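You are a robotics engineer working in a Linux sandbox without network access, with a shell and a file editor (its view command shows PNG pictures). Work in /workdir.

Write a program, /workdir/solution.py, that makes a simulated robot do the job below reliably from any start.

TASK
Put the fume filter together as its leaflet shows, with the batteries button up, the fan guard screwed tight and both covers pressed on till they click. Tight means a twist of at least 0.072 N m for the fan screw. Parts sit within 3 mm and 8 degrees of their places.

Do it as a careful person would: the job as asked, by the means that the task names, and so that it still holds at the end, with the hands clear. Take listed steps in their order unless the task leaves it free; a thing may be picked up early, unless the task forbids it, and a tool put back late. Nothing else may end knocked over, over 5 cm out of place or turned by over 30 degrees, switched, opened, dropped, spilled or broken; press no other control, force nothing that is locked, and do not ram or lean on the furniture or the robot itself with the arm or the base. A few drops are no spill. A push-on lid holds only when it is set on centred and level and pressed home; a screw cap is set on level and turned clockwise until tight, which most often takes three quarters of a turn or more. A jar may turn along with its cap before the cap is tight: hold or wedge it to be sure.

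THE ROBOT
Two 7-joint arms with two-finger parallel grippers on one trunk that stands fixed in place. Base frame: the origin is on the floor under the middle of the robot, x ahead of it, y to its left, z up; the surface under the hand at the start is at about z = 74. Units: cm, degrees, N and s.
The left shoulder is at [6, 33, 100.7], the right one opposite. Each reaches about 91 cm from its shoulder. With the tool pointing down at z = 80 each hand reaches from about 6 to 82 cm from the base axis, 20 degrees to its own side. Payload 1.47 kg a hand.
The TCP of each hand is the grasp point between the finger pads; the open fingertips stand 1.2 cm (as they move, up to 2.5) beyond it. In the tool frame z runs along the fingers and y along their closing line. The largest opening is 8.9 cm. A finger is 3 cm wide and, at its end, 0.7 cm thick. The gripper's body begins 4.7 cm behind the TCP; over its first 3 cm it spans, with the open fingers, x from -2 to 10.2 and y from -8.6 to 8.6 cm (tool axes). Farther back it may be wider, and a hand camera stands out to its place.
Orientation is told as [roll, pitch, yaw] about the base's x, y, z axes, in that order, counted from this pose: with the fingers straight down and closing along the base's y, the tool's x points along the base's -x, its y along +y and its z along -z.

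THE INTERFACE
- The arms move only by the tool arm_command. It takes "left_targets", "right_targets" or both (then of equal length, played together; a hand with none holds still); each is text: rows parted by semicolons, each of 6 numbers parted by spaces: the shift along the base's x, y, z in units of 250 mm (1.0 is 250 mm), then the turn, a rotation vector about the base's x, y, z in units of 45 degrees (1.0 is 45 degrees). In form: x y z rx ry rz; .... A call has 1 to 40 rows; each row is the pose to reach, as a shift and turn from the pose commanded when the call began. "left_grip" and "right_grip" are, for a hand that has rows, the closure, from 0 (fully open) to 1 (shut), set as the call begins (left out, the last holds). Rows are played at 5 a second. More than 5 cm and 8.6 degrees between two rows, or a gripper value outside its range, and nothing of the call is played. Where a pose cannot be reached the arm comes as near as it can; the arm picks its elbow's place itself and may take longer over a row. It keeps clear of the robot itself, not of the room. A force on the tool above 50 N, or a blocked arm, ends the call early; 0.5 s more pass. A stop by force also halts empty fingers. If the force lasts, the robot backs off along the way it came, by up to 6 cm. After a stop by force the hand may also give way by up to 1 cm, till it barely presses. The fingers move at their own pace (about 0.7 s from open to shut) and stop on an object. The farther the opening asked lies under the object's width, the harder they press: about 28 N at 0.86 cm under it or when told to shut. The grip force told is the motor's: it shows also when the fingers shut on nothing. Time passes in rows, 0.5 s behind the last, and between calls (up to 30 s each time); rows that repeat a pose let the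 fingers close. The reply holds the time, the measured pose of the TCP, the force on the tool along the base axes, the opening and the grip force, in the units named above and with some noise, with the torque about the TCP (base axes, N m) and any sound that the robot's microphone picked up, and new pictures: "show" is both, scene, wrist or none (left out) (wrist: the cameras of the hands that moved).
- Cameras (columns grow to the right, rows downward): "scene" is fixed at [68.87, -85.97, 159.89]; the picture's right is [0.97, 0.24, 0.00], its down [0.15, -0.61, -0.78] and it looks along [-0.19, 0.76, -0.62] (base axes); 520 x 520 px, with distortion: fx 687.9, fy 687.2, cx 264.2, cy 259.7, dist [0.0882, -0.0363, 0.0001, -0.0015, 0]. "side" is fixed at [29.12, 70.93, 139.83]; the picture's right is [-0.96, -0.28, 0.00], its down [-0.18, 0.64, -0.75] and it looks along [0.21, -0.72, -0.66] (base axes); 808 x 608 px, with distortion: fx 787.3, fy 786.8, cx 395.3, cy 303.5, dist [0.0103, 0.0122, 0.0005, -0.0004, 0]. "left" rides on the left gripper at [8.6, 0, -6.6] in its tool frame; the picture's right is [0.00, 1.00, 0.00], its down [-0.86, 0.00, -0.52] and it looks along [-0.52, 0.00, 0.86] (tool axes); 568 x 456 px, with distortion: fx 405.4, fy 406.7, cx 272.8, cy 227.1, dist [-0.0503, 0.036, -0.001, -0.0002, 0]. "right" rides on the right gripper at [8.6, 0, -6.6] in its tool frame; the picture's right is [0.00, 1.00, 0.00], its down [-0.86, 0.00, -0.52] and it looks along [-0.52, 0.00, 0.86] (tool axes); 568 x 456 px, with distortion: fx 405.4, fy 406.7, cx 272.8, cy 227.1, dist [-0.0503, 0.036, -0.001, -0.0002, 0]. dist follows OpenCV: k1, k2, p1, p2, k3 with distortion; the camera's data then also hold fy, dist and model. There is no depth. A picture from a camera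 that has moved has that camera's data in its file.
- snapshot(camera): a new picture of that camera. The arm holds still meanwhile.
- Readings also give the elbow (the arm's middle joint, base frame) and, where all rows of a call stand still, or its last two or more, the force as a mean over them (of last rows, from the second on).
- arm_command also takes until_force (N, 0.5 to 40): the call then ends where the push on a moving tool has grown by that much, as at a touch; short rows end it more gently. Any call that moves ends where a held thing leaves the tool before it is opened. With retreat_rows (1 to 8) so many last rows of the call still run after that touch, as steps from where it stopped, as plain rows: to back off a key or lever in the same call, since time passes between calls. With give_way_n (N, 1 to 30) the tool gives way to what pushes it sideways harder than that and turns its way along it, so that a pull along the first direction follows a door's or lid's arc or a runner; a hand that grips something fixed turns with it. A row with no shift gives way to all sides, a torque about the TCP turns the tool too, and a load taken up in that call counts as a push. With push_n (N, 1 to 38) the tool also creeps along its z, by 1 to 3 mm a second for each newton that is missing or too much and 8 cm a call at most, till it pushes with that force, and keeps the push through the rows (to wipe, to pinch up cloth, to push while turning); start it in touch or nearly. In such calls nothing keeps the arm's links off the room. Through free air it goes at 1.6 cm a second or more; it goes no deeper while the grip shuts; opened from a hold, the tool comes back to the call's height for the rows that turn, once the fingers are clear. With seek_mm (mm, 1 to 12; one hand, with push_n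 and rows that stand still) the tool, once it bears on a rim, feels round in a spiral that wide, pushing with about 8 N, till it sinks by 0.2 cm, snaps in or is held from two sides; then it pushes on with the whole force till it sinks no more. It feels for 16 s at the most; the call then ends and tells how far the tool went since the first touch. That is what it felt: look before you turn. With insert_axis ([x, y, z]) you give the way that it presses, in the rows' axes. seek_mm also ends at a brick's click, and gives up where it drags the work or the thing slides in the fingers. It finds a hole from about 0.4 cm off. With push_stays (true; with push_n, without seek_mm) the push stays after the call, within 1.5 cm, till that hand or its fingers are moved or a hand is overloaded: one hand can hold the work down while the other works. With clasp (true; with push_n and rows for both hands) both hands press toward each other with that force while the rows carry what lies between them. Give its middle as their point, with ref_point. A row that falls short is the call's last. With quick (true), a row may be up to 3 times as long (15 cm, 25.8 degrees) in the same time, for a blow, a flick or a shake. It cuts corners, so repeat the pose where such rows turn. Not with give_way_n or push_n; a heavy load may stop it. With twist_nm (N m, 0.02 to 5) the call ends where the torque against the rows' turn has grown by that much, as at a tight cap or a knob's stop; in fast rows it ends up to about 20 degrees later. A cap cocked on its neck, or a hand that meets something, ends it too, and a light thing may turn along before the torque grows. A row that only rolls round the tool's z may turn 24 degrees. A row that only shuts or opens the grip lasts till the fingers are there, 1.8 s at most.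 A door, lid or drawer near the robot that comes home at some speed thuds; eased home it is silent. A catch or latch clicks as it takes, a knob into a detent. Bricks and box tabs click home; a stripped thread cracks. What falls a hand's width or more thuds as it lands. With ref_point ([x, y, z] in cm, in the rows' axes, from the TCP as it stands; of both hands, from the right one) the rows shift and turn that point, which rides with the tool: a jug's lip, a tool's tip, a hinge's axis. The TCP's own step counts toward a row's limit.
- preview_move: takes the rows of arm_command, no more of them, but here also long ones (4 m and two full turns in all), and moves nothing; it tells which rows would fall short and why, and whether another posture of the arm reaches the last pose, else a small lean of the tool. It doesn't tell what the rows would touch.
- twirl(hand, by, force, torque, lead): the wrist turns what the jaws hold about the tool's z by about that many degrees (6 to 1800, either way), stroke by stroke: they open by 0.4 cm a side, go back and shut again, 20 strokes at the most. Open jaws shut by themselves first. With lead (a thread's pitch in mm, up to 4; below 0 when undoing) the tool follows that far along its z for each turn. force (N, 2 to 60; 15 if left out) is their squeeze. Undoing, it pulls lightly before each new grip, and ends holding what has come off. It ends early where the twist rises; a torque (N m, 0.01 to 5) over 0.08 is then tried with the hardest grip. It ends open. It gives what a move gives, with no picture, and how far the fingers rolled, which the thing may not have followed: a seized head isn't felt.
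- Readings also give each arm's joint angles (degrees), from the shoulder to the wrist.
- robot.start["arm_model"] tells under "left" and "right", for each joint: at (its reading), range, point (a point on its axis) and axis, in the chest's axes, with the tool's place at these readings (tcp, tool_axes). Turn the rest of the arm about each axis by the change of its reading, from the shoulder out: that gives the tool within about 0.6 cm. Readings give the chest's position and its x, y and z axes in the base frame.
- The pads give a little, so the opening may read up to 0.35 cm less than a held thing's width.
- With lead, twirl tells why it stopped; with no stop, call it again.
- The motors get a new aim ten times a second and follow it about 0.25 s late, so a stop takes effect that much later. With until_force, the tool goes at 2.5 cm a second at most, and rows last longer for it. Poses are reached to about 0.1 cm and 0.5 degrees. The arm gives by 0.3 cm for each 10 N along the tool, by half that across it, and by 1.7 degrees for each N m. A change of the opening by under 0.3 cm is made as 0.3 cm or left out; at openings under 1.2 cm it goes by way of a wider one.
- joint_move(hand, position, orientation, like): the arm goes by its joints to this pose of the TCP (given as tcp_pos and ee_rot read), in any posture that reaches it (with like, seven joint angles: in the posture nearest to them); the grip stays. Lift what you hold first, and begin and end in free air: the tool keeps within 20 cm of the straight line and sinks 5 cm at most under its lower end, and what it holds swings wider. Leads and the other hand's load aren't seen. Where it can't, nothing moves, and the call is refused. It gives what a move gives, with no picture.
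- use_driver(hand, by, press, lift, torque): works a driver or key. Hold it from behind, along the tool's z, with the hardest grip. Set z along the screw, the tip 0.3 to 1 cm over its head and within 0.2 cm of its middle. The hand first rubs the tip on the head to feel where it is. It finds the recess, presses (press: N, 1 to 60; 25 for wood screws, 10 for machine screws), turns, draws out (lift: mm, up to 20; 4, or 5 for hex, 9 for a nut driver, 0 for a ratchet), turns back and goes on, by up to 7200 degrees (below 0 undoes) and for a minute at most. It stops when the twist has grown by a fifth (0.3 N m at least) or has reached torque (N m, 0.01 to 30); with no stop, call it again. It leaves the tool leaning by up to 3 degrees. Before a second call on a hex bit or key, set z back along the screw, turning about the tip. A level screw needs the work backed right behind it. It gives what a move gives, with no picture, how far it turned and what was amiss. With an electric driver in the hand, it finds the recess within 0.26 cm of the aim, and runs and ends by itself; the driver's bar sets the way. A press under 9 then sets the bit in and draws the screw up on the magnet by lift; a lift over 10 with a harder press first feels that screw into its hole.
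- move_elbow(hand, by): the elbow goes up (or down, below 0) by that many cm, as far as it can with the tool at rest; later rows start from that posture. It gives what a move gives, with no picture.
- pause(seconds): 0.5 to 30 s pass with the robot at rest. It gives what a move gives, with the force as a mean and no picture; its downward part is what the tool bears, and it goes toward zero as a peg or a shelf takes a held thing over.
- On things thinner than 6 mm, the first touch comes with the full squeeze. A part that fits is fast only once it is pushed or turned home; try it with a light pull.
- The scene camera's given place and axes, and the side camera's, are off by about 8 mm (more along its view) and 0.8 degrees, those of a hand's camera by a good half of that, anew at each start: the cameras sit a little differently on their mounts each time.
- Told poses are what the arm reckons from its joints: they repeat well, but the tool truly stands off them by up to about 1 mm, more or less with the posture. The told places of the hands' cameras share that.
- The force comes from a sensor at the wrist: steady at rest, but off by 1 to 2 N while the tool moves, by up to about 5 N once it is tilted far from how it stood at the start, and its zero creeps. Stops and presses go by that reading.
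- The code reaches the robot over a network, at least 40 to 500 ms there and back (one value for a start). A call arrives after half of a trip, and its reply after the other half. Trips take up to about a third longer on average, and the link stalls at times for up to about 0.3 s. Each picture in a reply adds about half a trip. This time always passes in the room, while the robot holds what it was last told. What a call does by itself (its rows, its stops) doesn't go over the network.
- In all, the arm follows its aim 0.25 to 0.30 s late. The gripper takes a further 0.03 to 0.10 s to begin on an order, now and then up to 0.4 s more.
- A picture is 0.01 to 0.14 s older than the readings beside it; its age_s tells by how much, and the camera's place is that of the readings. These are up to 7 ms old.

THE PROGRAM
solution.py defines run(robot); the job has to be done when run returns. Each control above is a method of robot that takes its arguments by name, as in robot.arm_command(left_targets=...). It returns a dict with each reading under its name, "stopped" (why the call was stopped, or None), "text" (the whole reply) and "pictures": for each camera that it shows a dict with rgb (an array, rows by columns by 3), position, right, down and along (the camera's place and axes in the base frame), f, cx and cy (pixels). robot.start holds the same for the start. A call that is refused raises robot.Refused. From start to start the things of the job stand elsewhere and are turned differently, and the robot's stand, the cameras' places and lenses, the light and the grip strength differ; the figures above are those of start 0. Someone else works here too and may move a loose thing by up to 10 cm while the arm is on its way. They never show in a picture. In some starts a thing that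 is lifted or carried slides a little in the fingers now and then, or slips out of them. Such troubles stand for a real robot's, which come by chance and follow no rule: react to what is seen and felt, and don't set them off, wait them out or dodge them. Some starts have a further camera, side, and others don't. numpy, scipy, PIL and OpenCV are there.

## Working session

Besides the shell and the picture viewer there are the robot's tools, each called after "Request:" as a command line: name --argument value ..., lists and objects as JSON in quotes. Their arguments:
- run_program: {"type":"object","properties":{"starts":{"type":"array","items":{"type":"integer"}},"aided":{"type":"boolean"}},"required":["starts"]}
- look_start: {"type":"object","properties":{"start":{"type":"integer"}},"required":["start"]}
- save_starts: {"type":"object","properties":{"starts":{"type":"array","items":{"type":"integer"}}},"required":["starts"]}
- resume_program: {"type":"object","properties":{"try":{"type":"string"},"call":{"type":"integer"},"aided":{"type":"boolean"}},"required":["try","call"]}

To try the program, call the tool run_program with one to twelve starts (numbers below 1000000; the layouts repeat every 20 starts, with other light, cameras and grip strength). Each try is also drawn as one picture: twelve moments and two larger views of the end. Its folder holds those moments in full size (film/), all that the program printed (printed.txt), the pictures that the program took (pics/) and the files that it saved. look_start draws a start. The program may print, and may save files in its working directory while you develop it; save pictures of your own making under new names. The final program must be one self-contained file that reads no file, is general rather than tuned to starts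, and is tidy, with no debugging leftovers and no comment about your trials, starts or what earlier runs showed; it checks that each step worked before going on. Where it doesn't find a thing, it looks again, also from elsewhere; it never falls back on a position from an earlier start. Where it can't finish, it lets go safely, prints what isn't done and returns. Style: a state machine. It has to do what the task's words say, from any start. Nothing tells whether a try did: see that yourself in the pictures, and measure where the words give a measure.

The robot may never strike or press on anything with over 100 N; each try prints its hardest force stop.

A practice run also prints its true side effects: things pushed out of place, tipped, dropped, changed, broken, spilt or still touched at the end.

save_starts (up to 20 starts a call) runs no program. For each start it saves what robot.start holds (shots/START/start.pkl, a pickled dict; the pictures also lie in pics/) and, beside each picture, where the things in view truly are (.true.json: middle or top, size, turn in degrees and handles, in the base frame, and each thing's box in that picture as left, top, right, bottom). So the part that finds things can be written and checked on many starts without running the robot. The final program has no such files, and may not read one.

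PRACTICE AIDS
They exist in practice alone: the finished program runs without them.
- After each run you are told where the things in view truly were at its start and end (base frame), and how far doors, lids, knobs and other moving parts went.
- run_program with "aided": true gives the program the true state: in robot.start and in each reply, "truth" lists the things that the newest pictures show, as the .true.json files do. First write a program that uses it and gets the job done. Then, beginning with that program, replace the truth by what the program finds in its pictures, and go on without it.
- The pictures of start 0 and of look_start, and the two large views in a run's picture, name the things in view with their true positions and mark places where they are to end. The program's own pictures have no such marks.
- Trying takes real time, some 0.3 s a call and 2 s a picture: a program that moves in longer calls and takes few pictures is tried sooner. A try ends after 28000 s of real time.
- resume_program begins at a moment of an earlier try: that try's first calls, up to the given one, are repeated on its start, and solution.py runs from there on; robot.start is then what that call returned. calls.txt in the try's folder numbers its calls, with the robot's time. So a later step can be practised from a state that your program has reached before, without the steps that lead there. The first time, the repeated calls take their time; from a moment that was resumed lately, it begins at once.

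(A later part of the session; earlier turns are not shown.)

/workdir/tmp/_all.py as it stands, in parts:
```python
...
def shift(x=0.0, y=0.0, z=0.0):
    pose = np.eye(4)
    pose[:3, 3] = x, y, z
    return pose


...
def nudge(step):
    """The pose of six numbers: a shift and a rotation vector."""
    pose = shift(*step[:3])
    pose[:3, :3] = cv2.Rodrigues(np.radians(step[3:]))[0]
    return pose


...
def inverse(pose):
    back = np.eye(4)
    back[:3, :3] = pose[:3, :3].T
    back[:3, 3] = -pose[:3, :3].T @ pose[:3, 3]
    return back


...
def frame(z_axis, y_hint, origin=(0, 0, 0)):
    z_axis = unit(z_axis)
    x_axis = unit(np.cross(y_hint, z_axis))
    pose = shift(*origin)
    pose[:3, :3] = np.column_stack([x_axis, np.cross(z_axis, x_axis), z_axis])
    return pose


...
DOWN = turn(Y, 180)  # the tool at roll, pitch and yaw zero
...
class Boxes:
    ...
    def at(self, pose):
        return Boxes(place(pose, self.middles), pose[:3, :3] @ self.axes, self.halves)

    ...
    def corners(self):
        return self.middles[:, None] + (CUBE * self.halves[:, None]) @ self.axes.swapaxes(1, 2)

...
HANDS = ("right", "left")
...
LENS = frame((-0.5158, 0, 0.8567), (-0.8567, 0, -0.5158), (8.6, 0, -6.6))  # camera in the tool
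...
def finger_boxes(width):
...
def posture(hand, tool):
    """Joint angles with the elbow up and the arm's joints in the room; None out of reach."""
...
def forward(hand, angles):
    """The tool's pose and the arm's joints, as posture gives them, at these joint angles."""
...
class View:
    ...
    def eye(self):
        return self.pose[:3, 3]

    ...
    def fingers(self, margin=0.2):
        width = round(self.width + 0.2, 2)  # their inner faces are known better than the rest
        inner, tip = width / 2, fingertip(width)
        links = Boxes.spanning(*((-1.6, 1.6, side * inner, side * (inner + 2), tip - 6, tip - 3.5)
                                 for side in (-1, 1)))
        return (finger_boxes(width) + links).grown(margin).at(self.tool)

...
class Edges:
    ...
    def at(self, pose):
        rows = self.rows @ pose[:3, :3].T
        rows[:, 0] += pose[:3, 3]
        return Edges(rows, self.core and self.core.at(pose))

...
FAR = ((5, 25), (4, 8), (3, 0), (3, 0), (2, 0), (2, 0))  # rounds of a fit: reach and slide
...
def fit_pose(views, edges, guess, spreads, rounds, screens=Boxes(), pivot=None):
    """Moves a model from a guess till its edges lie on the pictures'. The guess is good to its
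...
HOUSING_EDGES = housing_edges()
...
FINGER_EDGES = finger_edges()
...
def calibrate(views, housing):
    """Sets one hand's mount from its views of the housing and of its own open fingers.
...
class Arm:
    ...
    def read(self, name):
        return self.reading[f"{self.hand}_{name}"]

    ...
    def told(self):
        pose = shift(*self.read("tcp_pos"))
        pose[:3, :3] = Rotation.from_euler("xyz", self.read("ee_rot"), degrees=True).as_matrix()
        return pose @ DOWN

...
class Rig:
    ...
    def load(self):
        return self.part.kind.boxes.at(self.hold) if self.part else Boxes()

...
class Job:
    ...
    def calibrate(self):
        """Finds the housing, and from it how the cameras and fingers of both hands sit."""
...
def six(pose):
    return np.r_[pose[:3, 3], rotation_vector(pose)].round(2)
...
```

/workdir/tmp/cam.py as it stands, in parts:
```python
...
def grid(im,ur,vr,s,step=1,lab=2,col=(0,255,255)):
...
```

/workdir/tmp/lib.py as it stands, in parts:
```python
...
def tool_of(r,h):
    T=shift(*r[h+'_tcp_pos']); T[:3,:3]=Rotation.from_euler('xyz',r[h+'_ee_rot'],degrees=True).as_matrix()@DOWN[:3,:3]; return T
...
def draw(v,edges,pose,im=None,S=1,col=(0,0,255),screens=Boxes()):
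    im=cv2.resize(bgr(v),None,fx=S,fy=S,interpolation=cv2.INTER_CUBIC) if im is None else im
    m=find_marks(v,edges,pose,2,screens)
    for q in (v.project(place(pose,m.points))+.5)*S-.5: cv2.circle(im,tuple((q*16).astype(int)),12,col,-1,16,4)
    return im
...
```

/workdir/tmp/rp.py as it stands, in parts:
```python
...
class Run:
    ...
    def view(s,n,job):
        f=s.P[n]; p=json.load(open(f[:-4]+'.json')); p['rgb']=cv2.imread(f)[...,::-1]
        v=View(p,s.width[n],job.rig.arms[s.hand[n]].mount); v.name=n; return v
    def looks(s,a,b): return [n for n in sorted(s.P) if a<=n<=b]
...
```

```bash
cd /workdir; cat > tmp/c3.py <<'E'
from rp import *
import glob,os,ast
rows=[]
for name in sorted(os.listdir('/workdir/runs')):
    if not name.startswith(('050','046','045')): continue
    last={}
    for l in open(f'/workdir/runs/{name}/log.txt'):
        m=re.match(r'  #(\d+) t=\S+ (\w) (\S+) .* p=(\[.*?\]) r=(\[.*?\]) .* w=([\d.]+) j=(\[.*?\])',l)
        if not m: continue
        h={'r':'right','l':'left'}[m.group(2)]; p,r,j=(np.array(ast.literal_eval(m.group(k)),float) for k in (4,5,7))
        pose=shift(*p); pose[:3,:3]=Rotation.from_euler('xyz',r,degrees=True).as_matrix(); pose=pose@DOWN
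        if m.group(3).startswith('joint') and h in last and int(m.group(1))>5:
            p0,j0,c0=last[h]; u=posture(h,p0)
            dev=np.abs(u[0]-j0).max() if u else 999
            def low(a,b): 
                z=[finger_boxes(2.0).at(forward(h,a+s*(b-a))[0]).corners()[...,2].min() for s in np.linspace(0,1,21)]
                return min(z)-min(z[0],z[-1]),min(z)
            s,zl=low(j0,j); s0=low(u[0],j)[0] if u else 0
            rows.append((name,int(m.group(1)),dev,s,s0,zl,c0))
        last[h]=(pose,j,m.group(3))
D=np.array([r[2] for r in rows]); print(len(D),np.histogram(D,[0,3,6,10,15,25,50,200,1000])[0])
for r in sorted(rows,key=lambda r:r[3]-r[4])[:25]: print(r[0],r[1],'dev %.0f sink %.1f planned %.1f low %.1f'%r[2:6],r[6])
E
cd tmp; OMP_NUM_THREADS=1 timeout 500 python3 c3.py
```

```text
3241 [2381  423  173  118   84   32    3   27]
046_start49 691 dev 320 sink -10.6 planned 0.0 low 74.7 arm_comma
050_start68 281 dev 68 sink -7.9 planned -0.4 low 73.0 arm_comma
045_start54 217 dev 74 sink -5.4 planned -0.3 low 76.4 arm_comma
045_start41 405 dev 44 sink -1.8 planned 0.0 low 79.1 arm_comma
046_start56 509 dev 340 sink -1.7 planned 0.0 low 84.3 arm_comma
050_start75 251 dev 36 sink -1.4 planned 0.0 low 81.4 arm_comma
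050_start62 580 dev 44 sink -1.3 planned 0.0 low 79.1 arm_comma
050_start67 534 dev 38 sink -1.3 planned 0.0 low 80.2 arm_comma
050_start60 566 dev 32 sink -1.1 planned 0.0 low 88.1 arm_comma
050_start64 398 dev 28 sink -0.9 planned 0.0 low 88.4 arm_comma
050_start67 473 dev 37 sink -0.9 planned -0.1 low 81.3 arm_comma
046_start46 377 dev 33 sink -0.8 planned 0.0 low 80.9 arm_comma
045_start39 668 dev 37 sink -0.8 planned 0.0 low 80.7 arm_comma
046_start46 476 dev 27 sink -0.7 planned 0.0 low 89.0 arm_comma
045_start54 748 dev 44 sink -0.7 planned 0.0 low 80.6 arm_comma
045_start54 94 dev 1 sink -0.9 planned -0.4 low 80.6 joint_mov
050_start64 276 dev 23 sink -0.5 planned 0.0 low 80.8 arm_comma
046_start51 177 dev 29 sink -0.5 planned 0.0 low 83.4 arm_comma
046_start57 277 dev 37 sink -0.4 planned 0.0 low 79.8 arm_comma
050_start67 404 dev 1 sink -1.0 planned -0.6 low 80.5 joint_mov
045_start39 403 dev 20 sink -0.4 planned 0.0 low 80.7 arm_comma
045_start45 74 dev 2 sink -0.5 planned -0.1 low 80.3 joint_mov
050_start75 440 dev 19 sink -0.4 planned 0.0 low 89.0 arm_comma
046_start46 466 dev 21 sink -0.4 planned 0.0 low 89.0 arm_comma
046_start49 838 dev 21 sink -0.4 planned -0.0 low 88.9 arm_comma
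```

```bash
cd /workdir; for r in runs/050_start*; do echo "## $r"; python3 - $r <<'E'
import sys,re
L=open(sys.argv[1]+'/log.txt').read().splitlines()
for i,l in enumerate(L):
    if 'left the fingers' in l:
        st=[x for x in L[:i] if x.startswith('==')][-1]; pl=[x for x in L[:i] if x.startswith('plan')][-1]
        print(st[:40],'|',pl[:110])
        for x in [x for x in L[:i] if x.startswith('  #')][-3:]: print(re.sub(r' j=\[[^]]*\]| t=\S+','',x)[:200])
E
done
```

```text
## runs/050_start60
== FIT @120 battery setbacks=0 cpu=91 wa | plan battery left FIT  tilt 0 w 1.8 3.6 cost 1.25 [-27.43 -12.49  -1.05  -0.15   0.04 163.81] [ -7.4  -1.2  -0
  #119 l arm_comma n=1 {'grip': 0.899} p=[44.06, 34.75, 81.21] r=[-0.3, -0.1, 74.3] f=[-0.2, 0.1, 0.1] w=1.79  
  #120 l arm_comma n=2 {} p=[44.11, 34.77, 84.22] r=[-0.2, -0.1, 74.3] f=[-0.3, 0.4, -0.6] w=1.79  
  #121 l arm_comma n=19 {} p=[48.48, 27.1, 88.25] r=[0.0, -0.1, 115.3] f=[-0.2, 0.5, -0.2] w=1.01  row 9 (left hand): the held thing left the tool 
== FIT @379 screw setbacks=1 cpu=230 wal | plan screw right FIT rack tilt 33 w 0.9 1.8 cost 2.99 [  9.03   6.81  -3.24  18.07  82.48 -20.11] [ 14.8   -8.
  #378 r arm_comma n=1 {'grip': 1.0} p=[62.73, -3.48, 77.65] r=[0.5, 51.1, -113.7] f=[0.6, -0.1, 0.1] w=0.87  
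  #379 r arm_comma n=2 {} p=[62.65, -3.46, 80.64] r=[0.4, 51.1, -113.7] f=[0.6, -0.2, 0.0] w=0.87  
  #380 r arm_comma n=27 {} p=[50.13, -7.26, 83.25] r=[-0.5, -32.7, -179.2] f=[0.5, -0.1, 0.0] w=0.0  row 27 (right hand): the held thing left the tool 
## runs/050_start62
== FIT @146 yellow filter setbacks=0 cpu | plan yellow filter left FIT  tilt 0 w 4.6 6.4 cost 2.04 [-26.46  -6.04  -1.    -0.07  -0.01   0.47] [-4.4  0. 
  #145 l arm_comma n=1 {'grip': 0.584} p=[55.39, 29.0, 81.06] r=[0.3, 0.0, -89.6] f=[-0.2, -0.2, -0.1] w=4.61  
  #146 l arm_comma n=2 {} p=[55.41, 28.98, 84.08] r=[0.3, 0.0, -89.6] f=[-0.2, -0.1, -0.3] w=4.61  
  #147 l arm_comma n=12 {} p=[60.0, 12.23, 88.33] r=[0.2, 0.0, -90.1] f=[-0.1, -0.1, -0.3] w=3.67  row 10 (left hand): the held thing left the tool 
## runs/050_start64
## runs/050_start67
## runs/050_start68
== FIT @297 fan guard setbacks=0.5 cpu=4 | plan fan guard right FIT  tilt 0 w 5.6 7.4 cost 1.32 [-15.02 -17.87  -3.16  -0.03   0.04  59.92] [ 5.5  -0.   
  #296 r arm_comma n=1 {'grip': 0.471} p=[33.53, 12.49, 77.27] r=[0.4, 0.1, -120.5] f=[0.0, 0.3, 0.2] w=5.55  
  #297 r arm_comma n=2 {} p=[33.53, 12.47, 80.27] r=[0.3, 0.1, -120.6] f=[-0.3, 0.0, -0.4] w=5.55  
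  #298 r arm_comma n=14 {} p=[51.45, -8.06, 85.79] r=[0.0, 0.1, -179.9] f=[-0.4, 0.1, 0.1] w=4.48  row 14 (right hand): the held thing left the tool 
## runs/050_start69
## runs/050_start70
== TAKE @125 battery setbacks=0 cpu=40 w | plan battery right FIT  tilt 0 w 1.8 3.6 cost 1.15 [ -4.92 -18.98  -1.04  -0.02  -0.08  32.88] [-7.4 -1.2 -0.6
  #133 r arm_comma n=2 {'until_force': 4} p=[37.46, -2.59, 81.14] r=[0.0, -0.1, -57.1] f=[0.0, 0.3, 0.2] w=3.6  
  #134 r arm_comma n=1 {'grip': 0.899} p=[37.51, -2.52, 81.11] r=[0.0, -0.1, -57.1] f=[-0.1, 0.2, 0.2] w=1.79  
  #135 r arm_comma n=2 {} p=[37.45, -2.54, 84.21] r=[0.1, -0.1, -57.1] f=[0.1, 0.1, 0.0] w=1.0  row 2 (right hand): the held thing left the tool 
## runs/050_start72
== FIT @274 screw setbacks=0 cpu=51 wall | plan screw left FIT rack tilt 33 w 0.9 2.7 cost 1.56 [  8.98  11.61  -3.63  51.81  40.89 -93.38] [14.8  -8.5  
  #273 l arm_comma n=1 {'grip': 1.0} p=[62.35, -11.43, 77.88] r=[-0.2, 24.9, 168.3] f=[-0.2, 0.2, -0.1] w=0.91  
  #274 l arm_comma n=2 {} p=[62.3, -11.36, 80.79] r=[-0.2, 24.9, 168.3] f=[0.3, 0.3, -0.2] w=0.91  
  #275 l arm_comma n=29 {} p=[47.2, -15.62, 85.19] r=[-23.5, -17.8, 54.8] f=[0.1, 0.3, -0.3] w=0.0  row 20 (left hand): the held thing left the tool 
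## runs/050_start75
## runs/050_start77
== FIT @153 yellow filter setbacks=0 cpu | plan yellow filter left FIT  tilt 0 w 4.6 6.4 cost 1.78 [-26.53  -5.95  -1.    -0.12   0.06 179.69] [ -4.4   0
  #152 l arm_comma n=1 {'grip': 0.584} p=[45.58, 29.07, 81.07] r=[-0.1, -0.2, 89.7] f=[0.2, 0.3, 0.0] w=4.6  
  #153 l arm_comma n=2 {} p=[45.49, 29.06, 84.05] r=[-0.2, -0.2, 89.6] f=[-0.1, -0.1, -0.5] w=4.6  
  #154 l arm_comma n=12 {} p=[50.66, 10.3, 88.43] r=[0.1, -0.4, 90.1] f=[0.1, 0.4, -0.2] w=3.67  row 10 (left hand): the held thing left the tool 
== FIT @406 screw setbacks=0.5 cpu=77 wa | plan screw left FIT  tilt 0 w 0.9 2.7 cost 1.24 [ 14.86  -8.45  -2.3   -0.     0.   150.  ] [  5.5   2.7   1.2
  #405 l arm_comma n=1 {'grip': 1.0} p=[42.76, -12.21, 79.47] r=[0.1, -0.1, 59.5] f=[-0.1, -0.4, 0.3] w=0.93  
  #406 l arm_comma n=2 {} p=[42.78, -12.13, 82.53] r=[0.1, -0.1, 59.5] f=[0.2, -0.4, 0.0] w=0.93  
  #407 l arm_comma n=9 {} p=[51.35, -5.14, 87.87] r=[0.1, 0.1, 59.9] f=[-0.3, -0.7, 0.3] w=0.0  row 7 (left hand): the held thing left the tool 
```

```bash
cd /workdir/tmp; cat ed.py lib.py build.py; cat > c4.py <<'E'
from rp import *
import _all
R=Run('050_start67')
def mark2(view, housing):
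    best=None
    for depth in sorted(0.7*np.arange(-4,5),key=abs):
        for roll in (0,-1,1):
            guess=view.pose @ nudge((0, 0, depth, 0, 0, roll)) @ inverse(view.pose) @ housing
            fit=fit_pose([view], HOUSING_EDGES, guess, (3,) * 6, FAR, view.fingers(0.6))
            if best is None or fit.share>best.share: best=fit; d=depth
    print(view.name,round(best.share,2),d,six(inverse(view.pose)@housing@inverse(best.pose)@view.pose))
    return best
job=R.job(155,'SURVEY')
for a,b in ((20,31),(144,155)):
  for fn in (mark_housing,mark2):
    j=R.job(0); views=[R.view(n,j) for n in R.looks(a,b)]
    calibrate.__globals__['mark_housing']=fn
    h=calibrate(views,job.world.housing); m=views[0].mount
    print(six(m.camera),six(m.tool),h is not None and six(job.world.housing@inverse(h)))
E
OMP_NUM_THREADS=1 timeout 500 python3 c4.py
```

```text
def sub(f,a,b,n=1):
    p='/workdir/src/'+f; s=open(p).read(); assert s.count(a)>=1,(f,a); open(p,'w').write(s.replace(a,b,n))
def between(f,a,z,b):
    """replace from the start of a up to (not including) z"""
    p='/workdir/src/'+f; s=open(p).read(); i=s.index(a); j=s.index(z,i+1) if z else len(s); open(p,'w').write(s[:i]+b+s[j:])
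import glob,sys,pickle,json,os
_src=''.join(open(f).read() for f in ['/workdir/src/head.py']+sorted(glob.glob('/workdir/src/[a-z]_*.py')))
_src+=open('/workdir/tmp/dev.py').read()+'\ndef note(*a): VERBOSE[0] and print(*a)\ndef show(*a): pass\nVERBOSE=[False]\n'
open('/workdir/tmp/_all.py','w').write(_src)
from _all import *
from mont import mont
np.set_printoptions(precision=3,suppress=True,linewidth=200)
def tool_of(r,h):
    T=shift(*r[h+'_tcp_pos']); T[:3,:3]=Rotation.from_euler('xyz',r[h+'_ee_rot'],degrees=True).as_matrix()@DOWN[:3,:3]; return T
def bgr(v): return np.ascontiguousarray(v.rgb[...,::-1]).astype(np.uint8)
def load_views(run,mounts=None,width=OPEN):
    mounts=mounts if mounts is not None else {h:Mount() for h in HANDS}
    out=[]
    for f in sorted(glob.glob(f'/workdir/runs/{run}/pics/*.png'),key=lambda f:(int(os.path.basename(f).split('_')[0]),f)):
        n,h=os.path.basename(f)[:-4].split('_')
        if h not in HANDS or int(n)==0: continue
        p=json.load(open(f[:-4]+'.json')); p['rgb']=cv2.imread(f)[...,::-1]
        v=View(p,width,mounts[h]); v.hand=h; v.name=f'{n}{h[0]}'; out.append(v)
    return out
SHORT={'blue cartridge cover':'blue cover','carbon cartridge':'carbon','fan guard':'guard','fan screw':'screw','filter fan':'fan','fume filter housing':'H','fume filter parts board':'B','green battery':'battery','green battery cover':'green cover','stubby screwdriver':'driver','yellow dust filter':'yellow','fume filter leaflet':'L'}
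def truth(start):
    T={}
    for f in glob.glob(f'/workdir/shots/{start%20}/pics/*.true.json'):
        for t in json.load(open(f))['things']:
            if t['name'] in SHORT: T[(t['name'],tuple(t['centre']))]=dict(t,kind=SHORT[t['name']])
    return list(T.values())
def calibrated(run):
    cal=pickle.load(open('/workdir/tmp/cal2.pkl','rb'))
    return load_views(run,{h:Mount(*cal[run,h][:2]) for h in HANDS}),{h:cal[run,h][2] for h in HANDS}
def draw(v,edges,pose,im=None,S=1,col=(0,0,255),screens=Boxes()):
    im=cv2.resize(bgr(v),None,fx=S,fy=S,interpolation=cv2.INTER_CUBIC) if im is None else im
    m=find_marks(v,edges,pose,2,screens)
    for q in (v.project(place(pose,m.points))+.5)*S-.5: cv2.circle(im,tuple((q*16).astype(int)),12,col,-1,16,4)
    return im
def crop(im,c,r):
    return cv2.getRectSubPix(im,(2*r,2*r),(float(c[0]),float(c[1])))
def gamma(im,g=.7): return (255*(im/255.)**g).astype(np.uint8)
KIND={'driver':DRIVER,'battery':BATTERY,'yellow':FILTER,'carbon':CARTRIDGE,'fan':FAN,'guard':GUARD,'blue cover':BLUE_COVER,'green cover':GREEN_COVER,'screw':SCREW}
def world_of(st,rng=np.random.default_rng(0)):
    T=truth(st); w=World(); H=[t for t in T if t['kind']=='H'][0]['centre']
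    w.housing=shift(H[0],H[1],78.5)@turn(Z,-90); w.leaflet=w.housing@shift(0,14.0,TABLE_TOP)@turn(X,62)
    for t in T:
        if t['kind'] in KIND and 'size' in t and t['kind']!='driver':
            k=KIND[t['kind']]; P=shift(*t['centre'])@turn(Z,t['yaw'])
            if k is SCREW: P=shift(*t['centre'][:2],75.25)@turn(Z,rng.uniform(0,360))@turn(Y,83)
            elif k is BATTERY and t['tilt']>5: P=shift(*t['centre'])@turn(Z,0 if t['tilt']<80 else 180)@turn(Y,t['tilt'])
            elif k is CARTRIDGE and t['tilt']>5: P=P@turn(Y,t['tilt'])
            elif t['tilt']>5:
                c=place(inverse(w.housing),t['centre']); out=w.housing[:3,:3]@(X if abs(c[0])-33>c[1]-11 else Y)
                P=shift(*t['centre'])@turn(np.cross(Z,out),t['tilt'])@turn(Z,t['yaw'])
            w.parts.append(Part(k,P))
    return w

def state(path):
    H,active,housing,leaflet,parts,arms,calls=pickle.load(open('/workdir/runs/'+path,'rb'))
    return H,{h:Mount(c,t) for h,(c,t,_) in arms.items()},parts

def surveyed(st):
    run=os.path.basename(glob.glob(f'/workdir/runs/02[01]_start{st}')[0])
    H,out=pickle.load(open(f'/workdir/runs/{run}/cal.pkl','rb'))
    V=load_views(run,{h:Mount(*out[h][:4]) for h in HANDS})
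    w=World(); w.housing=H
    return w,V[7:11]+V[17:21],V[1:7]+V[11:17]
SURVEYED=[s for s in range(20) if s not in (10,11)]
def six(pose): return np.r_[pose[:3, 3], rotation_vector(pose)].round(2)
def closeups(st):
    V,H=calibrated(f'008_start{st}')
    for h in HANDS:
        vs=[v for v in V if v.hand==h]
        deck=place(H[h],[[(x,y,0) for x in range(-8,3) for y in (-3.3,3.3)]])
        vs[0].mount.white=np.median([v.sample(v.project(deck),v.tint)[0] for v in vs[:10] if v.inside(v.project(deck)).all()],(0,1))
        vs[0].mount.base=H['right']@inverse(H[h])
    w=World(); w.housing=H['right']; w.leaflet=w.housing@shift(0,14.5,TABLE_TOP)@turn(X,62)
    return w,V
"""build.py final | dev [run call] [extra.py]"""
import glob,sys
src='\n\n\n'.join(open(f).read().strip('\n') for f in ['/workdir/src/head.py']+sorted(glob.glob('/workdir/src/[a-z]_*.py')))+'\n\n\n'
args=sys.argv[2:]
if sys.argv[1]=='final':
    src=''.join(l for l in src.splitlines(True) if '#DEV' not in l)
else:
    src+=open('/workdir/tmp/dev.py').read()
    for f in [a for a in args if a.endswith('.py')]: src+=open(f).read()
    args=[a for a in args if not a.endswith('.py')]
    if args: src+=f'RESUME = ({args[0]!r}, {args[1]})\n'
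open('/workdir/solution.py','w').write(src.rstrip()+'\n')
compile(src,'solution.py','exec'); print(len(src.splitlines()),'lines')
[0. 0. 0. 0. 0. 0.] [0. 0. 0. 0. 0. 0.] False
21 0.96 0.7 [-0.24  0.16 -1.83  0.06 -0.05  0.34]
23 0.97 2.8 [-0.12  0.21 -1.89 -0.11 -0.5   0.38]
25 1.0 1.4 [-0.05  0.05 -1.97 -0.22 -0.51  0.29]
27 0.99 1.4 [-0.07  0.04 -1.91 -0.09 -0.42  0.33]
29 0.97 1.4 [ 0.06  0.13 -1.91 -0.12 -0.4   0.34]
31 1.0 1.4 [ 0.01  0.22 -1.83 -0.22 -0.43  0.32]
[-0.06 -0.07 -1.35 -0.21 -0.37  0.27] [ 0.29 -0.   -0.1   0.01 -0.    0.01] [ 0.02  0.02  0.57 -0.01 -0.   -0.09]
[-0.04 -0.09 -1.28 -0.18 -0.36  0.31] [ 0.28  0.01 -0.03  0.01 -0.    0.02] [-0.01 -0.03  0.65 -0.05  0.01 -0.05]
145 1.0 0.0 [ 0.17  0.18 -1.9   0.1  -0.81  0.33]
147 0.98 0.7 [-0.1   0.21 -1.88 -0.08 -0.46  0.35]
149 1.0 1.4 [-0.07 -0.04 -1.95 -0.45 -0.43  0.31]
151 0.97 1.4 [-0.12  0.1  -1.89  0.02 -0.26  0.33]
153 0.99 1.4 [ 0.05  0.13 -1.94 -0.09 -0.34  0.36]
155 0.99 1.4 [ 0.04  0.18 -1.82 -0.26 -0.51  0.27]
[-0.06 -0.11 -1.35 -0.26 -0.35  0.3 ] [ 0.32 -0.01 -0.08  0.01 -0.    0.  ] [ 0.01  0.01  0.59  0.    0.01 -0.05]
```

```bash
cd /workdir/tmp; cat > c5.py <<'E'
from rp import *
import _all
R=Run('050_start67')
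def mark2(view, housing):
    fits=[fit_pose([view], HOUSING_EDGES, view.pose @ nudge((0, 0, depth, 0, 0, 0)) @ inverse(view.pose) @ housing, (3,) * 6, FAR, view.fingers(0.6)) for depth in (0,1.4,2.1)]
    return max(fits,key=lambda f:f.share)
G=calibrate.__globals__; G['mark_housing']=mark2
rs=G['robust_solve']
def spy(e,w,sp,sc,prior=None,rounds=3):
    r=rs(e,w,sp,sc,prior,rounds)
    if len(sp)>10: print(round(sc,1),(prior+r)[:18].round(2))
    return r
G['robust_solve']=spy
job=R.job(155,'SURVEY')
j=R.job(0); views=[R.view(n,j) for n in R.looks(20,31)]
h=calibrate(views,job.world.housing); m=views[0].mount
T=[]
for v in views[:3]:
    T.append(cv2.resize(draw(v,FINGER_EDGES,v.tool,S=2),None,fx=.7,fy=.7)[300:])
m.camera=nudge((-0.06,-0.07,-1.9,-0.21,-0.37,0.27)); m.tool=np.eye(4)
for v in views[:1]:
    T.append(cv2.resize(draw(v,FINGER_EDGES,v.tool,S=2),None,fx=.7,fy=.7)[300:])
ov.grid([T[0],T[-1]],W=1700)
E
OMP_NUM_THREADS=1 timeout 500 python3 c5.py
```

```text
100 [-0.05  0.1  -1.7  -0.25 -0.36  0.23  0.    0.    0.    0.    0.    0.   -0.1  -0.03 -0.03  0.01  0.03  0.1 ]
20 [-0.05  0.14 -1.89 -0.17 -0.38  0.2   0.    0.    0.    0.    0.    0.   -0.11 -0.04 -0.01  0.01  0.    0.15]
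3 [-0.05  0.14 -1.88 -0.17 -0.37  0.18  0.    0.    0.    0.    0.    0.   -0.11 -0.04 -0.02  0.01  0.    0.17]
1 [-0.06  0.14 -1.87 -0.17 -0.34  0.13  0.    0.    0.    0.    0.    0.   -0.11 -0.04 -0.02  0.    0.01  0.22]
5.6 [-0.05 -0.07 -1.36 -0.2  -0.41  0.15  0.29  0.01 -0.11 -0.01 -0.   -0.   -0.06 -0.01 -0.57  0.   -0.    0.19]
5.6 [-0.05 -0.07 -1.35 -0.2  -0.38  0.27  0.29 -0.   -0.11  0.01 -0.    0.01 -0.06 -0.01 -0.57  0.    0.    0.08]
3.5 [-0.05 -0.07 -1.35 -0.2  -0.38  0.27  0.29 -0.   -0.11  0.01 -0.    0.01 -0.06 -0.01 -0.57 -0.    0.    0.09]
2.1 [-0.06 -0.07 -1.35 -0.2  -0.37  0.27  0.29 -0.   -0.1   0.01 -0.    0.01 -0.06 -0.01 -0.57 -0.    0.01  0.09]
1.4 [-0.06 -0.07 -1.35 -0.21 -0.37  0.27  0.29 -0.   -0.1   0.01 -0.    0.01 -0.05 -0.01 -0.57 -0.    0.01  0.09]
```

View /workdir/tmp/m.png

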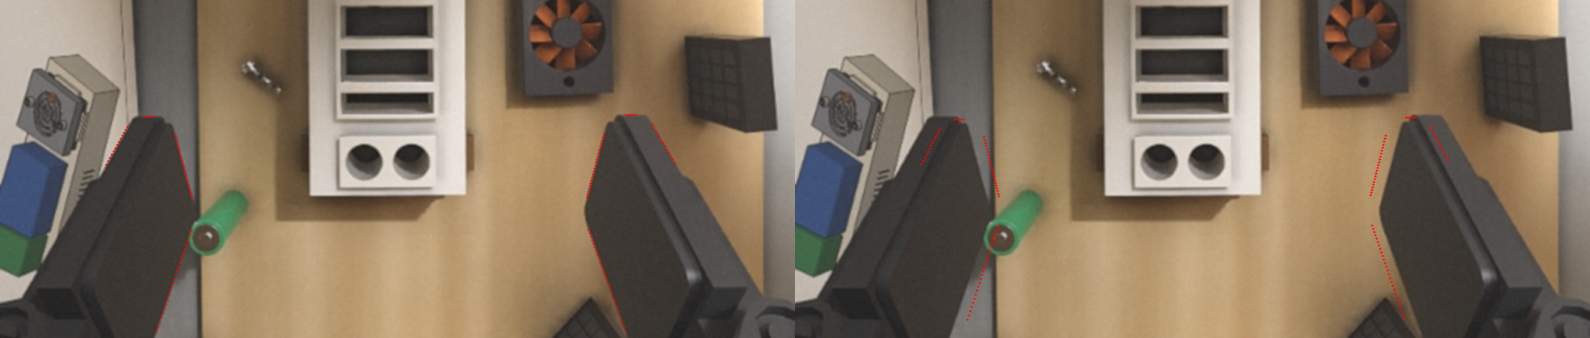

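```bash
cd /workdir/tmp; cat > c6.py <<'E'
from rp import *
import ast
for name in sorted(os.listdir('/workdir/runs')):
    if not name.startswith(('050','046')): continue
    R=Run(name); j=R.job(0); last={}; done=set()
    for l in R.lines[:45]:
        m=re.match(r'  #(\d+) t=\S+ (\w) (\S+) .* p=(\[.*?\]) r=(\[.*?\]) .* w=([\d.]+) j=(\[.*?\])',l)
        if m:
            p,r=(np.array(ast.literal_eval(m.group(k)),float) for k in (4,5))
            pose=shift(*p); pose[:3,:3]=Rotation.from_euler('xyz',r,degrees=True).as_matrix(); last[m.group(2)]=pose@DOWN
        m=re.match(r'  #(\d+) look (\w)',l)
        if m and m.group(2) not in done:
            done.add(m.group(2)); v=R.view(int(m.group(1)),j)
            print(name,m.group(2),six(inverse(last[m.group(2)]@LENS)@v.told),v.focal,v.centre,v.size)
E
OMP_NUM_THREADS=1 timeout 500 python3 c6.py
```

```text
046_start43 r [ 0.03 -0.06 -0.04 -0.03  0.03 -0.01] [405.4 406.7] [272.8 227.1] [568 456]
046_start43 l [ 0.07 -0.09 -0.04 -0.05 -0.03 -0.04] [405.4 406.7] [272.8 227.1] [568 456]
046_start46 r [-0.04 -0.07 -0.06 -0.07  0.02 -0.07] [405.4 406.7] [272.8 227.1] [568 456]
046_start46 l [ 0.   -0.05 -0.03 -0.04  0.   -0.05] [405.4 406.7] [272.8 227.1] [568 456]
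046_start49 r [-0.05 -0.07 -0.19 -0.21  0.23  0.1 ] [405.4 406.7] [272.8 227.1] [568 456]
046_start49 l [-0.08 -0.09 -0.   -0.03 -0.15  0.04] [405.4 406.7] [272.8 227.1] [568 456]
046_start51 r [ 0.   -0.07 -0.07 -0.07  0.06 -0.04] [405.4 406.7] [272.8 227.1] [568 456]
046_start51 l [ 0.14 -0.04 -0.07  0.01 -0.26 -0.02] [405.4 406.7] [272.8 227.1] [568 456]
046_start52 r [ 0.03  0.02 -0.05 -0.05  0.03  0.02] [405.4 406.7] [272.8 227.1] [568 456]
046_start52 l [ 0.01  0.07 -0.01 -0.07  0.02 -0.02] [405.4 406.7] [272.8 227.1] [568 456]
046_start56 r [ 0.08  0.04 -0.08 -0.15 -0.03  0.08] [405.4 406.7] [272.8 227.1] [568 456]
046_start56 l [ 0.08  0.01  0.    0.   -0.05 -0.02] [405.4 406.7] [272.8 227.1] [568 456]
046_start57 r [-0.02 -0.06 -0.    0.   -0.03  0.  ] [405.4 406.7] [272.8 227.1] [568 456]
046_start57 l [-0.01 -0.1  -0.01 -0.15 -0.08 -0.  ] [405.4 406.7] [272.8 227.1] [568 456]
046_start58 r [-0.1  -0.06  0.01  0.04  0.1   0.03] [405.4 406.7] [272.8 227.1] [568 456]
046_start58 l [-0.03 -0.07 -0.02 -0.01 -0.07 -0.09] [405.4 406.7] [272.8 227.1] [568 456]
050_start60 r [-0.04 -0.04 -0.03  0.06  0.09  0.05] [405.4 406.7] [272.8 227.1] [568 456]
050_start60 l [-0.03 -0.07 -0.01 -0.15 -0.02  0.01] [405.4 406.7] [272.8 227.1] [568 456]
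050_start62 r [ 0.06 -0.1  -0.03 -0.06  0.07  0.  ] [405.4 406.7] [272.8 227.1] [568 456]
050_start62 l [ 0.11 -0.05 -0.01 -0.03 -0.04  0.09] [405.4 406.7] [272.8 227.1] [568 456]
050_start64 r [-0.08 -0.06  0.03 -0.1  -0.08  0.05] [405.4 406.7] [272.8 227.1] [568 456]
050_start64 l [-0.05 -0.13 -0.02 -0.16 -0.02  0.1 ] [405.4 406.7] [272.8 227.1] [568 456]
050_start67 r [ 0.01  0.01 -0.03 -0.06 -0.05 -0.04] [405.4 406.7] [272.8 227.1] [568 456]
050_start67 l [ 0.08 -0.03  0.72 -0.01 -0.03  0.04] [405.4 406.7] [272.8 227.1] [568 456]
050_start68 r [ 0.08 -0.03 -0.07 -0.09  0.04  0.06] [405.4 406.7] [272.8 227.1] [568 456]
050_start68 l [ 0.12  0.   -0.04  0.01 -0.1  -0.03] [405.4 406.7] [272.8 227.1] [568 456]
050_start69 r [-0.01 -0.05 -0.1   0.05  0.09  0.05] [405.4 406.7] [272.8 227.1] [568 456]
050_start69 l [ 0.06 -0.06 -0.02 -0.17 -0.11  0.04] [405.4 406.7] [272.8 227.1] [568 456]
050_start70 r [-0.07 -0.05 -0.04 -0.07  0.01 -0.07] [405.4 406.7] [272.8 227.1] [568 456]
050_start70 l [-0.05 -0.08  0.   -0.01 -0.03 -0.01] [405.4 406.7] [272.8 227.1] [568 456]
050_start72 r [-0.01 -0.06 -0.03 -0.11 -0.05 -0.02] [405.4 406.7] [272.8 227.1] [568 456]
050_start72 l [ 0.02 -0.12 -0.02 -0.1   0.03 -0.11] [405.4 406.7] [272.8 227.1] [568 456]
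050_start75 r [-0.06 -0.01 -0.07 -0.12  0.    0.02] [405.4 406.7] [272.8 227.1] [568 456]
050_start75 l [-0.06 -0.01 -0.05  0.02  0.01 -0.01] [405.4 406.7] [272.8 227.1] [568 456]
050_start77 r [ 0.01  0.03 -0.05 -0.09  0.03 -0.03] [405.4 406.7] [272.8 227.1] [568 456]
050_start77 l [-0.    0.04  0.01 -0.06 -0.07 -0.14] [405.4 406.7] [272.8 227.1] [568 456]
```

```bash
cd /workdir/tmp; cat > c6.py <<'E'
from rp import *
import ast
R=Run('050_start67'); j=R.job(0); last={}; D={'l':[],'r':[]}
for l in R.lines:
    m=re.match(r'  #(\d+) t=\S+ (\w) (\S+) .* p=(\[.*?\]) r=(\[.*?\]) .* w=([\d.]+) j=(\[.*?\])',l)
    if m:
        p,r=(np.array(ast.literal_eval(m.group(k)),float) for k in (4,5))
        pose=shift(*p); pose[:3,:3]=Rotation.from_euler('xyz',r,degrees=True).as_matrix(); last[m.group(2)]=pose@DOWN
    m=re.match(r'  #(\d+) look (\w)',l)
    if m:
        p=json.load(open(R.P[int(m.group(1))][:-4]+'.json'))
        D[m.group(2)].append(six(inverse(last[m.group(2)]@LENS)@frame(p["along"], p["down"], p["position"])))
for h in D: print(h,np.mean(D[h],0),np.std(D[h],0))
for h in HANDS:
    p=json.load(open(f'/workdir/runs/050_start67/pics/000_{h}.json'))
    print(h,six(inverse(j.rig.arms[h].told@LENS)@frame(p["along"], p["down"], p["position"])))
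print(p)
for s in range(20):
    S=pickle.load(open(f'/workdir/shots/{s}/start.pkl','rb'))
    print(s,[six(inverse(tool_of(S,h)@LENS)@frame(*(S['pictures'][h][k] for k in ('along','down','position'))))[:3] for h in HANDS])
E
OMP_NUM_THREADS=1 timeout 500 python3 c6.py; grep -n "LENS" ../src/*.py
```

```text
l [-0.013  0.008  0.741 -0.074  0.019 -0.   ] [0.051 0.047 0.035 0.045 0.043 0.046]
r [ 0.003  0.003 -0.033 -0.098 -0.003 -0.021] [0.045 0.041 0.028 0.049 0.051 0.047]
right [-0.05 -0.02 -0.01 -0.07 -0.04 -0.07]
left [ 0.06 -0.03  0.73 -0.05 -0.06  0.  ]
{'position': [33.78, 19.39, 107.75], 'right': [0.0005, 1.0, -0.0008], 'down': [0.8563, 0.0, 0.5166], 'along': [0.5166, -0.001, -0.8563], 'f': 405.4, 'cx': 272.8, 'cy': 227.1, 'fy': 406.7, 'dist': [-0.0503, 0.036, -0.001, -0.0002, 0], 'model': 'radial', 'age_s': 0.051}
0 [array([ 0.  ,  0.02, -0.01]), array([ 0.03, -0.1 , -0.03])]
1 [array([-0.05, -0.  , -0.04]), array([ 0.07, -0.  , -0.01])]
2 [array([-0.06,  0.02, -0.03]), array([ 0.05, -0.06, -0.02])]
3 [array([ 0.06, -0.06, -0.07]), array([-0.07, -0.02,  0.03])]
4 [array([0.04, 0.02, 0.  ]), array([-0.02, -0.14, -0.05])]
5 [array([-0.05, -0.01, -0.03]), array([ 0.1 , -0.05,  0.01])]
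6 [array([-0.01, -0.05, -0.08]), array([0.03, 0.02, 0.01])]
7 [array([-0.04, -0.02, -0.02]), array([ 0.08, -0.07, -0.03])]
8 [array([ 0.  ,  0.03, -0.03]), array([-0.02, -0.12, -0.06])]
9 [array([ 0.03,  0.01, -0.01]), array([-0.05, -0.1 , -0.07])]
10 [array([-0.07, -0.05, -0.02]), array([ 0.08, -0.  ,  0.02])]
11 [array([ 0.06,  0.02, -0.03]), array([-0.02, -0.08, -0.05])]
12 [array([-0.  , -0.09, -0.05]), array([-0.04,  0.02,  0.  ])]
13 [array([ 0.07, -0.01, -0.05]), array([-0.05, -0.08, -0.02])]
14 [array([-0.08,  0.05, -0.04]), array([ 0.13, -0.1 , -0.01])]
15 [array([-0.02,  0.01, -0.01]), array([ 0.11, -0.09, -0.07])]
16 [array([-0.05,  0.  , -0.02]), array([ 0.04, -0.05, -0.02])]
17 [array([-0.02, -0.1 , -0.09]), array([-0.01,  0.06,  0.05])]
18 [array([-0.04, -0.06, -0.07]), array([ 0.02, -0.19,  0.04])]
19 [array([-0.04, -0.1 , -0.09]), array([0.  , 0.03, 0.05])]
../src/b_robot_model.py:6:LENS = frame((-0.5158, 0, 0.8567), (-0.8567, 0, -0.5158), (8.6, 0, -6.6))  # camera in the tool
../src/b_robot_model.py:41:            + Boxes.spanning((-1.5, 1.5, -1.3, 1.3, -3.0, 0.0)).at(LENS))
../src/b_robot_model.py:100:    camera = placed_at(attitude, (0, 0, 0)) @ LENS
../src/c_vision.py:35:        return self.mount.base @ self.told @ inverse(LENS) @ self.mount.tool
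../src/e_calibration.py:77:            + [marks.errors(inverse(LENS) @ tool, camera) for marks in fingers])
```

```bash
cd /workdir; cat runs/051_start75/log.txt | cut -c1-260 | head -40; cat runs/051_start75/printed.txt | cut -c1-250| head -30; cat tmp/exp_head.py; tmp/lg 050_start75 440 470 | cut -c1-200
```

```text
[-0.04, 0.03, -0.09] n guard [61.6, -3.0, 79.8] y90 t0; n screw [58.8, -3.0, 79.4] y92 t0; n screw [64.2, -3.0, 79.4] y113 t0; housing [61.5, 2.5, 76.9] y-90 t0
(0, 0, 0, 0, 0, 0)  [58.78, -3.01, 88.34] [0.5, 1.8, -174.2] [0.3, 0.0, -0.2] [-0.02, 0.06, -0.05]  
(0, 0, 0.3, 0, 0, 0)  [58.82, -3.02, 88.61] [0.5, 1.9, -174.2] [0.0, 0.2, -1.6] [-0.05, 0.03, -0.01]  
    n guard [61.6, -2.9, 79.8] y90 t0
(0, 0, 0.3, 0, 0, 0)  [58.77, -2.99, 88.93] [0.5, 1.8, -174.1] [0.5, 0.2, -1.4] [-0.03, 0.09, 0.0]  
    n guard [61.6, -2.9, 79.8] y90 t0
(0, 0, 0.5, 0, 0, 0)  [58.8, -3.01, 89.41] [0.5, 1.8, -174.1] [0.4, 0.3, -1.3] [-0.05, 0.09, -0.01]  
    n guard [61.6, -2.9, 79.8] y90 t0
(0, 0, 1, 0, 0, 0)  [58.74, -3.04, 90.45] [0.5, 1.8, -174.1] [0.1, 0.3, -1.3] [-0.05, 0.04, -0.01]  
    n guard [61.6, -2.9, 79.8] y90 t0
(0, 0, 1, 0, 0, 0)  [58.81, -2.99, 91.43] [0.5, 1.8, -174.1] [0.3, 0.1, -1.5] [-0.02, 0.07, -0.01]  
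    n guard [61.6, -2.9, 79.8] y90 t0
(0, 0, 1, 0, 0, 0)  [58.77, -2.99, 92.43] [0.5, 1.8, -174.1] [0.1, 0.3, -1.5] [-0.05, 0.04, -0.01]  
    n guard [61.6, -2.9, 79.8] y90 t0
def tr(robot, cam, keys=("guard", "housing", "fan screw")):
    r = robot.snapshot(camera=cam)
    return "; ".join(f"{t['name'][-7:]} {t['centre']} y{t['yaw']:.0f} t{t.get('tilt')}" for t in r.get("truth") or () if any(k in t["name"] for k in keys))
def mv(robot, h, rows, **k):
    r = robot.arm_command(**{h + "_targets": ";".join(" ".join(str(v / s) for v, s in zip(row, (25,) * 3 + (45,) * 3)) for row in rows)}, **k)
    print(rows[-1], k or "", r[h + "_tcp_pos"], r[h + "_ee_rot"], r[h + "_force"], r[h + "_wrist_torque"], r.get("heard") or "", (r["stopped"] or "")[:50])
    return r
 #440 r joint_mov n=1 p=[64.25 -3.04 92.01] r=[0.1 -0.2 -90.4] f=[0.1 0.6 -1.1] w=3.45
 #441 r n=3 p=[58.8 -3.0 93.46] r=[0.0 -0.2 -89.9] f=[-0.1 0.3 -1.0] w=3.45
 #442 look right
 #443 r n=3 {uf: 5} p=[58.81 -3.03 90.93] r=[0.0 -0.2 -90.0] f=[0.2 0.6 -1.2] w=3.45
 #444 look right
hold screwdriver [0.13 0.01 3.04] [ 0.16 -0.7 0.04] [-0.02 -0.01 -0.02] 0.63 298
housing [-0.02 -0. 0. -0. -0. -0.09] 0.79 543
guard [-0.01 0.01 0.01 0.04 0.1 -0.44] 0.95 332
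driver hold [ 0.13 0.01 3.04 -0.12 -1.45 -4.45]
 #445 r n=1 {uf: 4} p=[58.83 -3.01 90.49] r=[0.0 -0.2 -90.0] f=[0.2 0.5 -1.1] w=3.45
 #446 r n=1 {uf: 4} p=[58.86 -2.99 89.97] r=[-0.3 0.3 -90.0] f=[0.1 0.4 -0.8] w=3.45
 #447 r n=1 {uf: 4} p=[58.81 -2.93 89.55] r=[0.5 0.1 -90.0] f=[0.4 0.3 -1.4] w=3.45
 #448 r use_drive n=1 {'by': 3600 'press': 10 'lift': 4 'torque': 0.11} p=[58.77 -2.99 88.37] r=[0.5 1.8 -174.1] f=[0.3 0.3 0.0] w=3.36 has grown {'turned': 603.0}
opped: the twist has grown tip [ 5.6 -2.53 2.05]
 #449 r n=4 p=[58.76 -2.96 92.32] r=[0.5 2.0 -174.0] f=[-0.3 0.1 -0.9] w=3.36
 #450 r joint_mov n=1 p=[58.77 -2.91 92.15] r=[0.5 0.0 -90.0] f=[0.5 0.4 -1.4] w=3.36
== FIT @450 screwdriver setbacks=0 cpu=53 wall=1587
 #451 r n=11 p=[52.28 -24.18 89.23] r=[-0.2 1.6 -79.5] f=[0.4 0.4 -1.1] w=3.36
 #452 look right
 #453 r n=3 {uf: 5} p=[52.24 -24.21 86.69] r=[-0.3 1.6 -79.5] f=[0.4 0.2 -1.1] w=3.36
 #454 look right
hold screwdriver [ 0.1 -0.02 2.83] [ 0.23 -0.24 4.7 ] [-0.03 -0.03 -0.21] 0.38 266
holder [ 0.05 -0.18 -0. 0. 0. -0.15] 0.74 47
 #455 r n=1 {uf: 4} p=[52.21 -24.28 86.38] r=[-0.2 1.6 -78.1] f=[0.3 0.2 -1.0] w=3.36
 #456 r n=1 {uf: 4} p=[52.08 -24.09 86.16] r=[0.5 1.3 -76.6] f=[-0.1 0.4 -1.3] w=3.36
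 #457 r n=1 {uf: 4} p=[52.14 -24.24 85.74] r=[-0.2 1.8 -74.7] f=[0.0 0.0 -1.3] w=3.36
aimed [ 0.05 -0.01 3.22 0.04 0.43 0.31]
 #458 r n=9 {uf: 2} p=[52.14 -24.22 85.46] r=[-0.2 1.8 -74.8] f=[0.1 0.4 0.0] w=3.36 row 8: TOUCH
 #459 r n=5 {uf: 2} p=[52.08 -24.21 85.44] r=[-0.1 1.8 -74.8] f=[0.8 0.6 -0.3] w=3.36 row 5: TOUCH
lowered [-0.01 0.02 2.92 0.07 0.33 0.2 ]
 #460 look right
 #461 r n=1 p=[52.07 -24.22 85.94] r=[-0.2 1.8 -74.8] f=[0.3 0.3 -1.6] w=3.36
 #462 r n=1 p=[52.06 -24.2 85.82] r=[0.3 1.9 -74.8] f=[0.1 0.1 -1.3] w=3.36
 #463 r n=1 p=[52.0 -24.15 85.76] r=[0.4 1.4 -75.3] f=[-0.1 0.2 -1.3] w=3.36
peck [-0.06 0.07 3.24 -0.19 -0.26 -0.31]
 #464 r n=9 {uf: 2} p=[51.95 -24.1 85.15] r=[0.4 1.4 -75.3] f=[0.7 -0.1 -1.1] w=3.36
 #465 r n=9 {uf: 2} p=[52.02 -24.07 82.67] r=[0.4 1.4 -75.3] f=[0.3 0.3 -0.9] w=3.36
lowered [-0.04 0.15 0.15 -0.19 -0.26 -0.31]
 #466 r n=8 {uf: 1.5} p=[52.02 -24.09 82.6] r=[0.4 1.4 -75.3] f=[0.1 0.4 0.0] w=3.36 row 4: TOUCH
 #467 r n=7 {uf: 1.5} p=[52.02 -24.09 82.6] r=[0.4 1.4 -75.3] f=[0.4 0.4 0.0] w=3.36 row 3: TOUCH
lowered [-0.04 0.13 0.08 -0.19 -0.26 -0.31]
 #468 r n=1 {'grip': 0.532} p=[52.03 -24.08 82.6] r=[-0.1 1.3 -75.3] f=[0.3 0.4 -0.3] w=4.16
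 #469 r n=3 p=[52.01 -24.08 87.64] r=[0.0 1.3 -75.3] f=[0.3 0.3 -0.2] w=4.16
== CHECK @469 screwdriver setbacks=0 cpu=55 wall=1629
 #470 look right
housing [0. 0. 0. 0. 0. 0.] 0.0 0
seated? [26.43 -9.57 1.15 -1.43 1.71 17.71] 0.41
== PLAN @470 blue cover setbacks=0 cpu=56 wall=1631
plan blue cover left FIT tilt 0 w 5.7 7.5 cost 1.17 [ -2.2 -17.5 -2.43 -0. 0.06 112.69] [ -2.1 0. 1.2 -0. 0. 180. ]
== TAKE @470 blue cover setbacks=0 cpu=56 wall=1631cat: runs/051_start75/log.txt: No such file or directory
```

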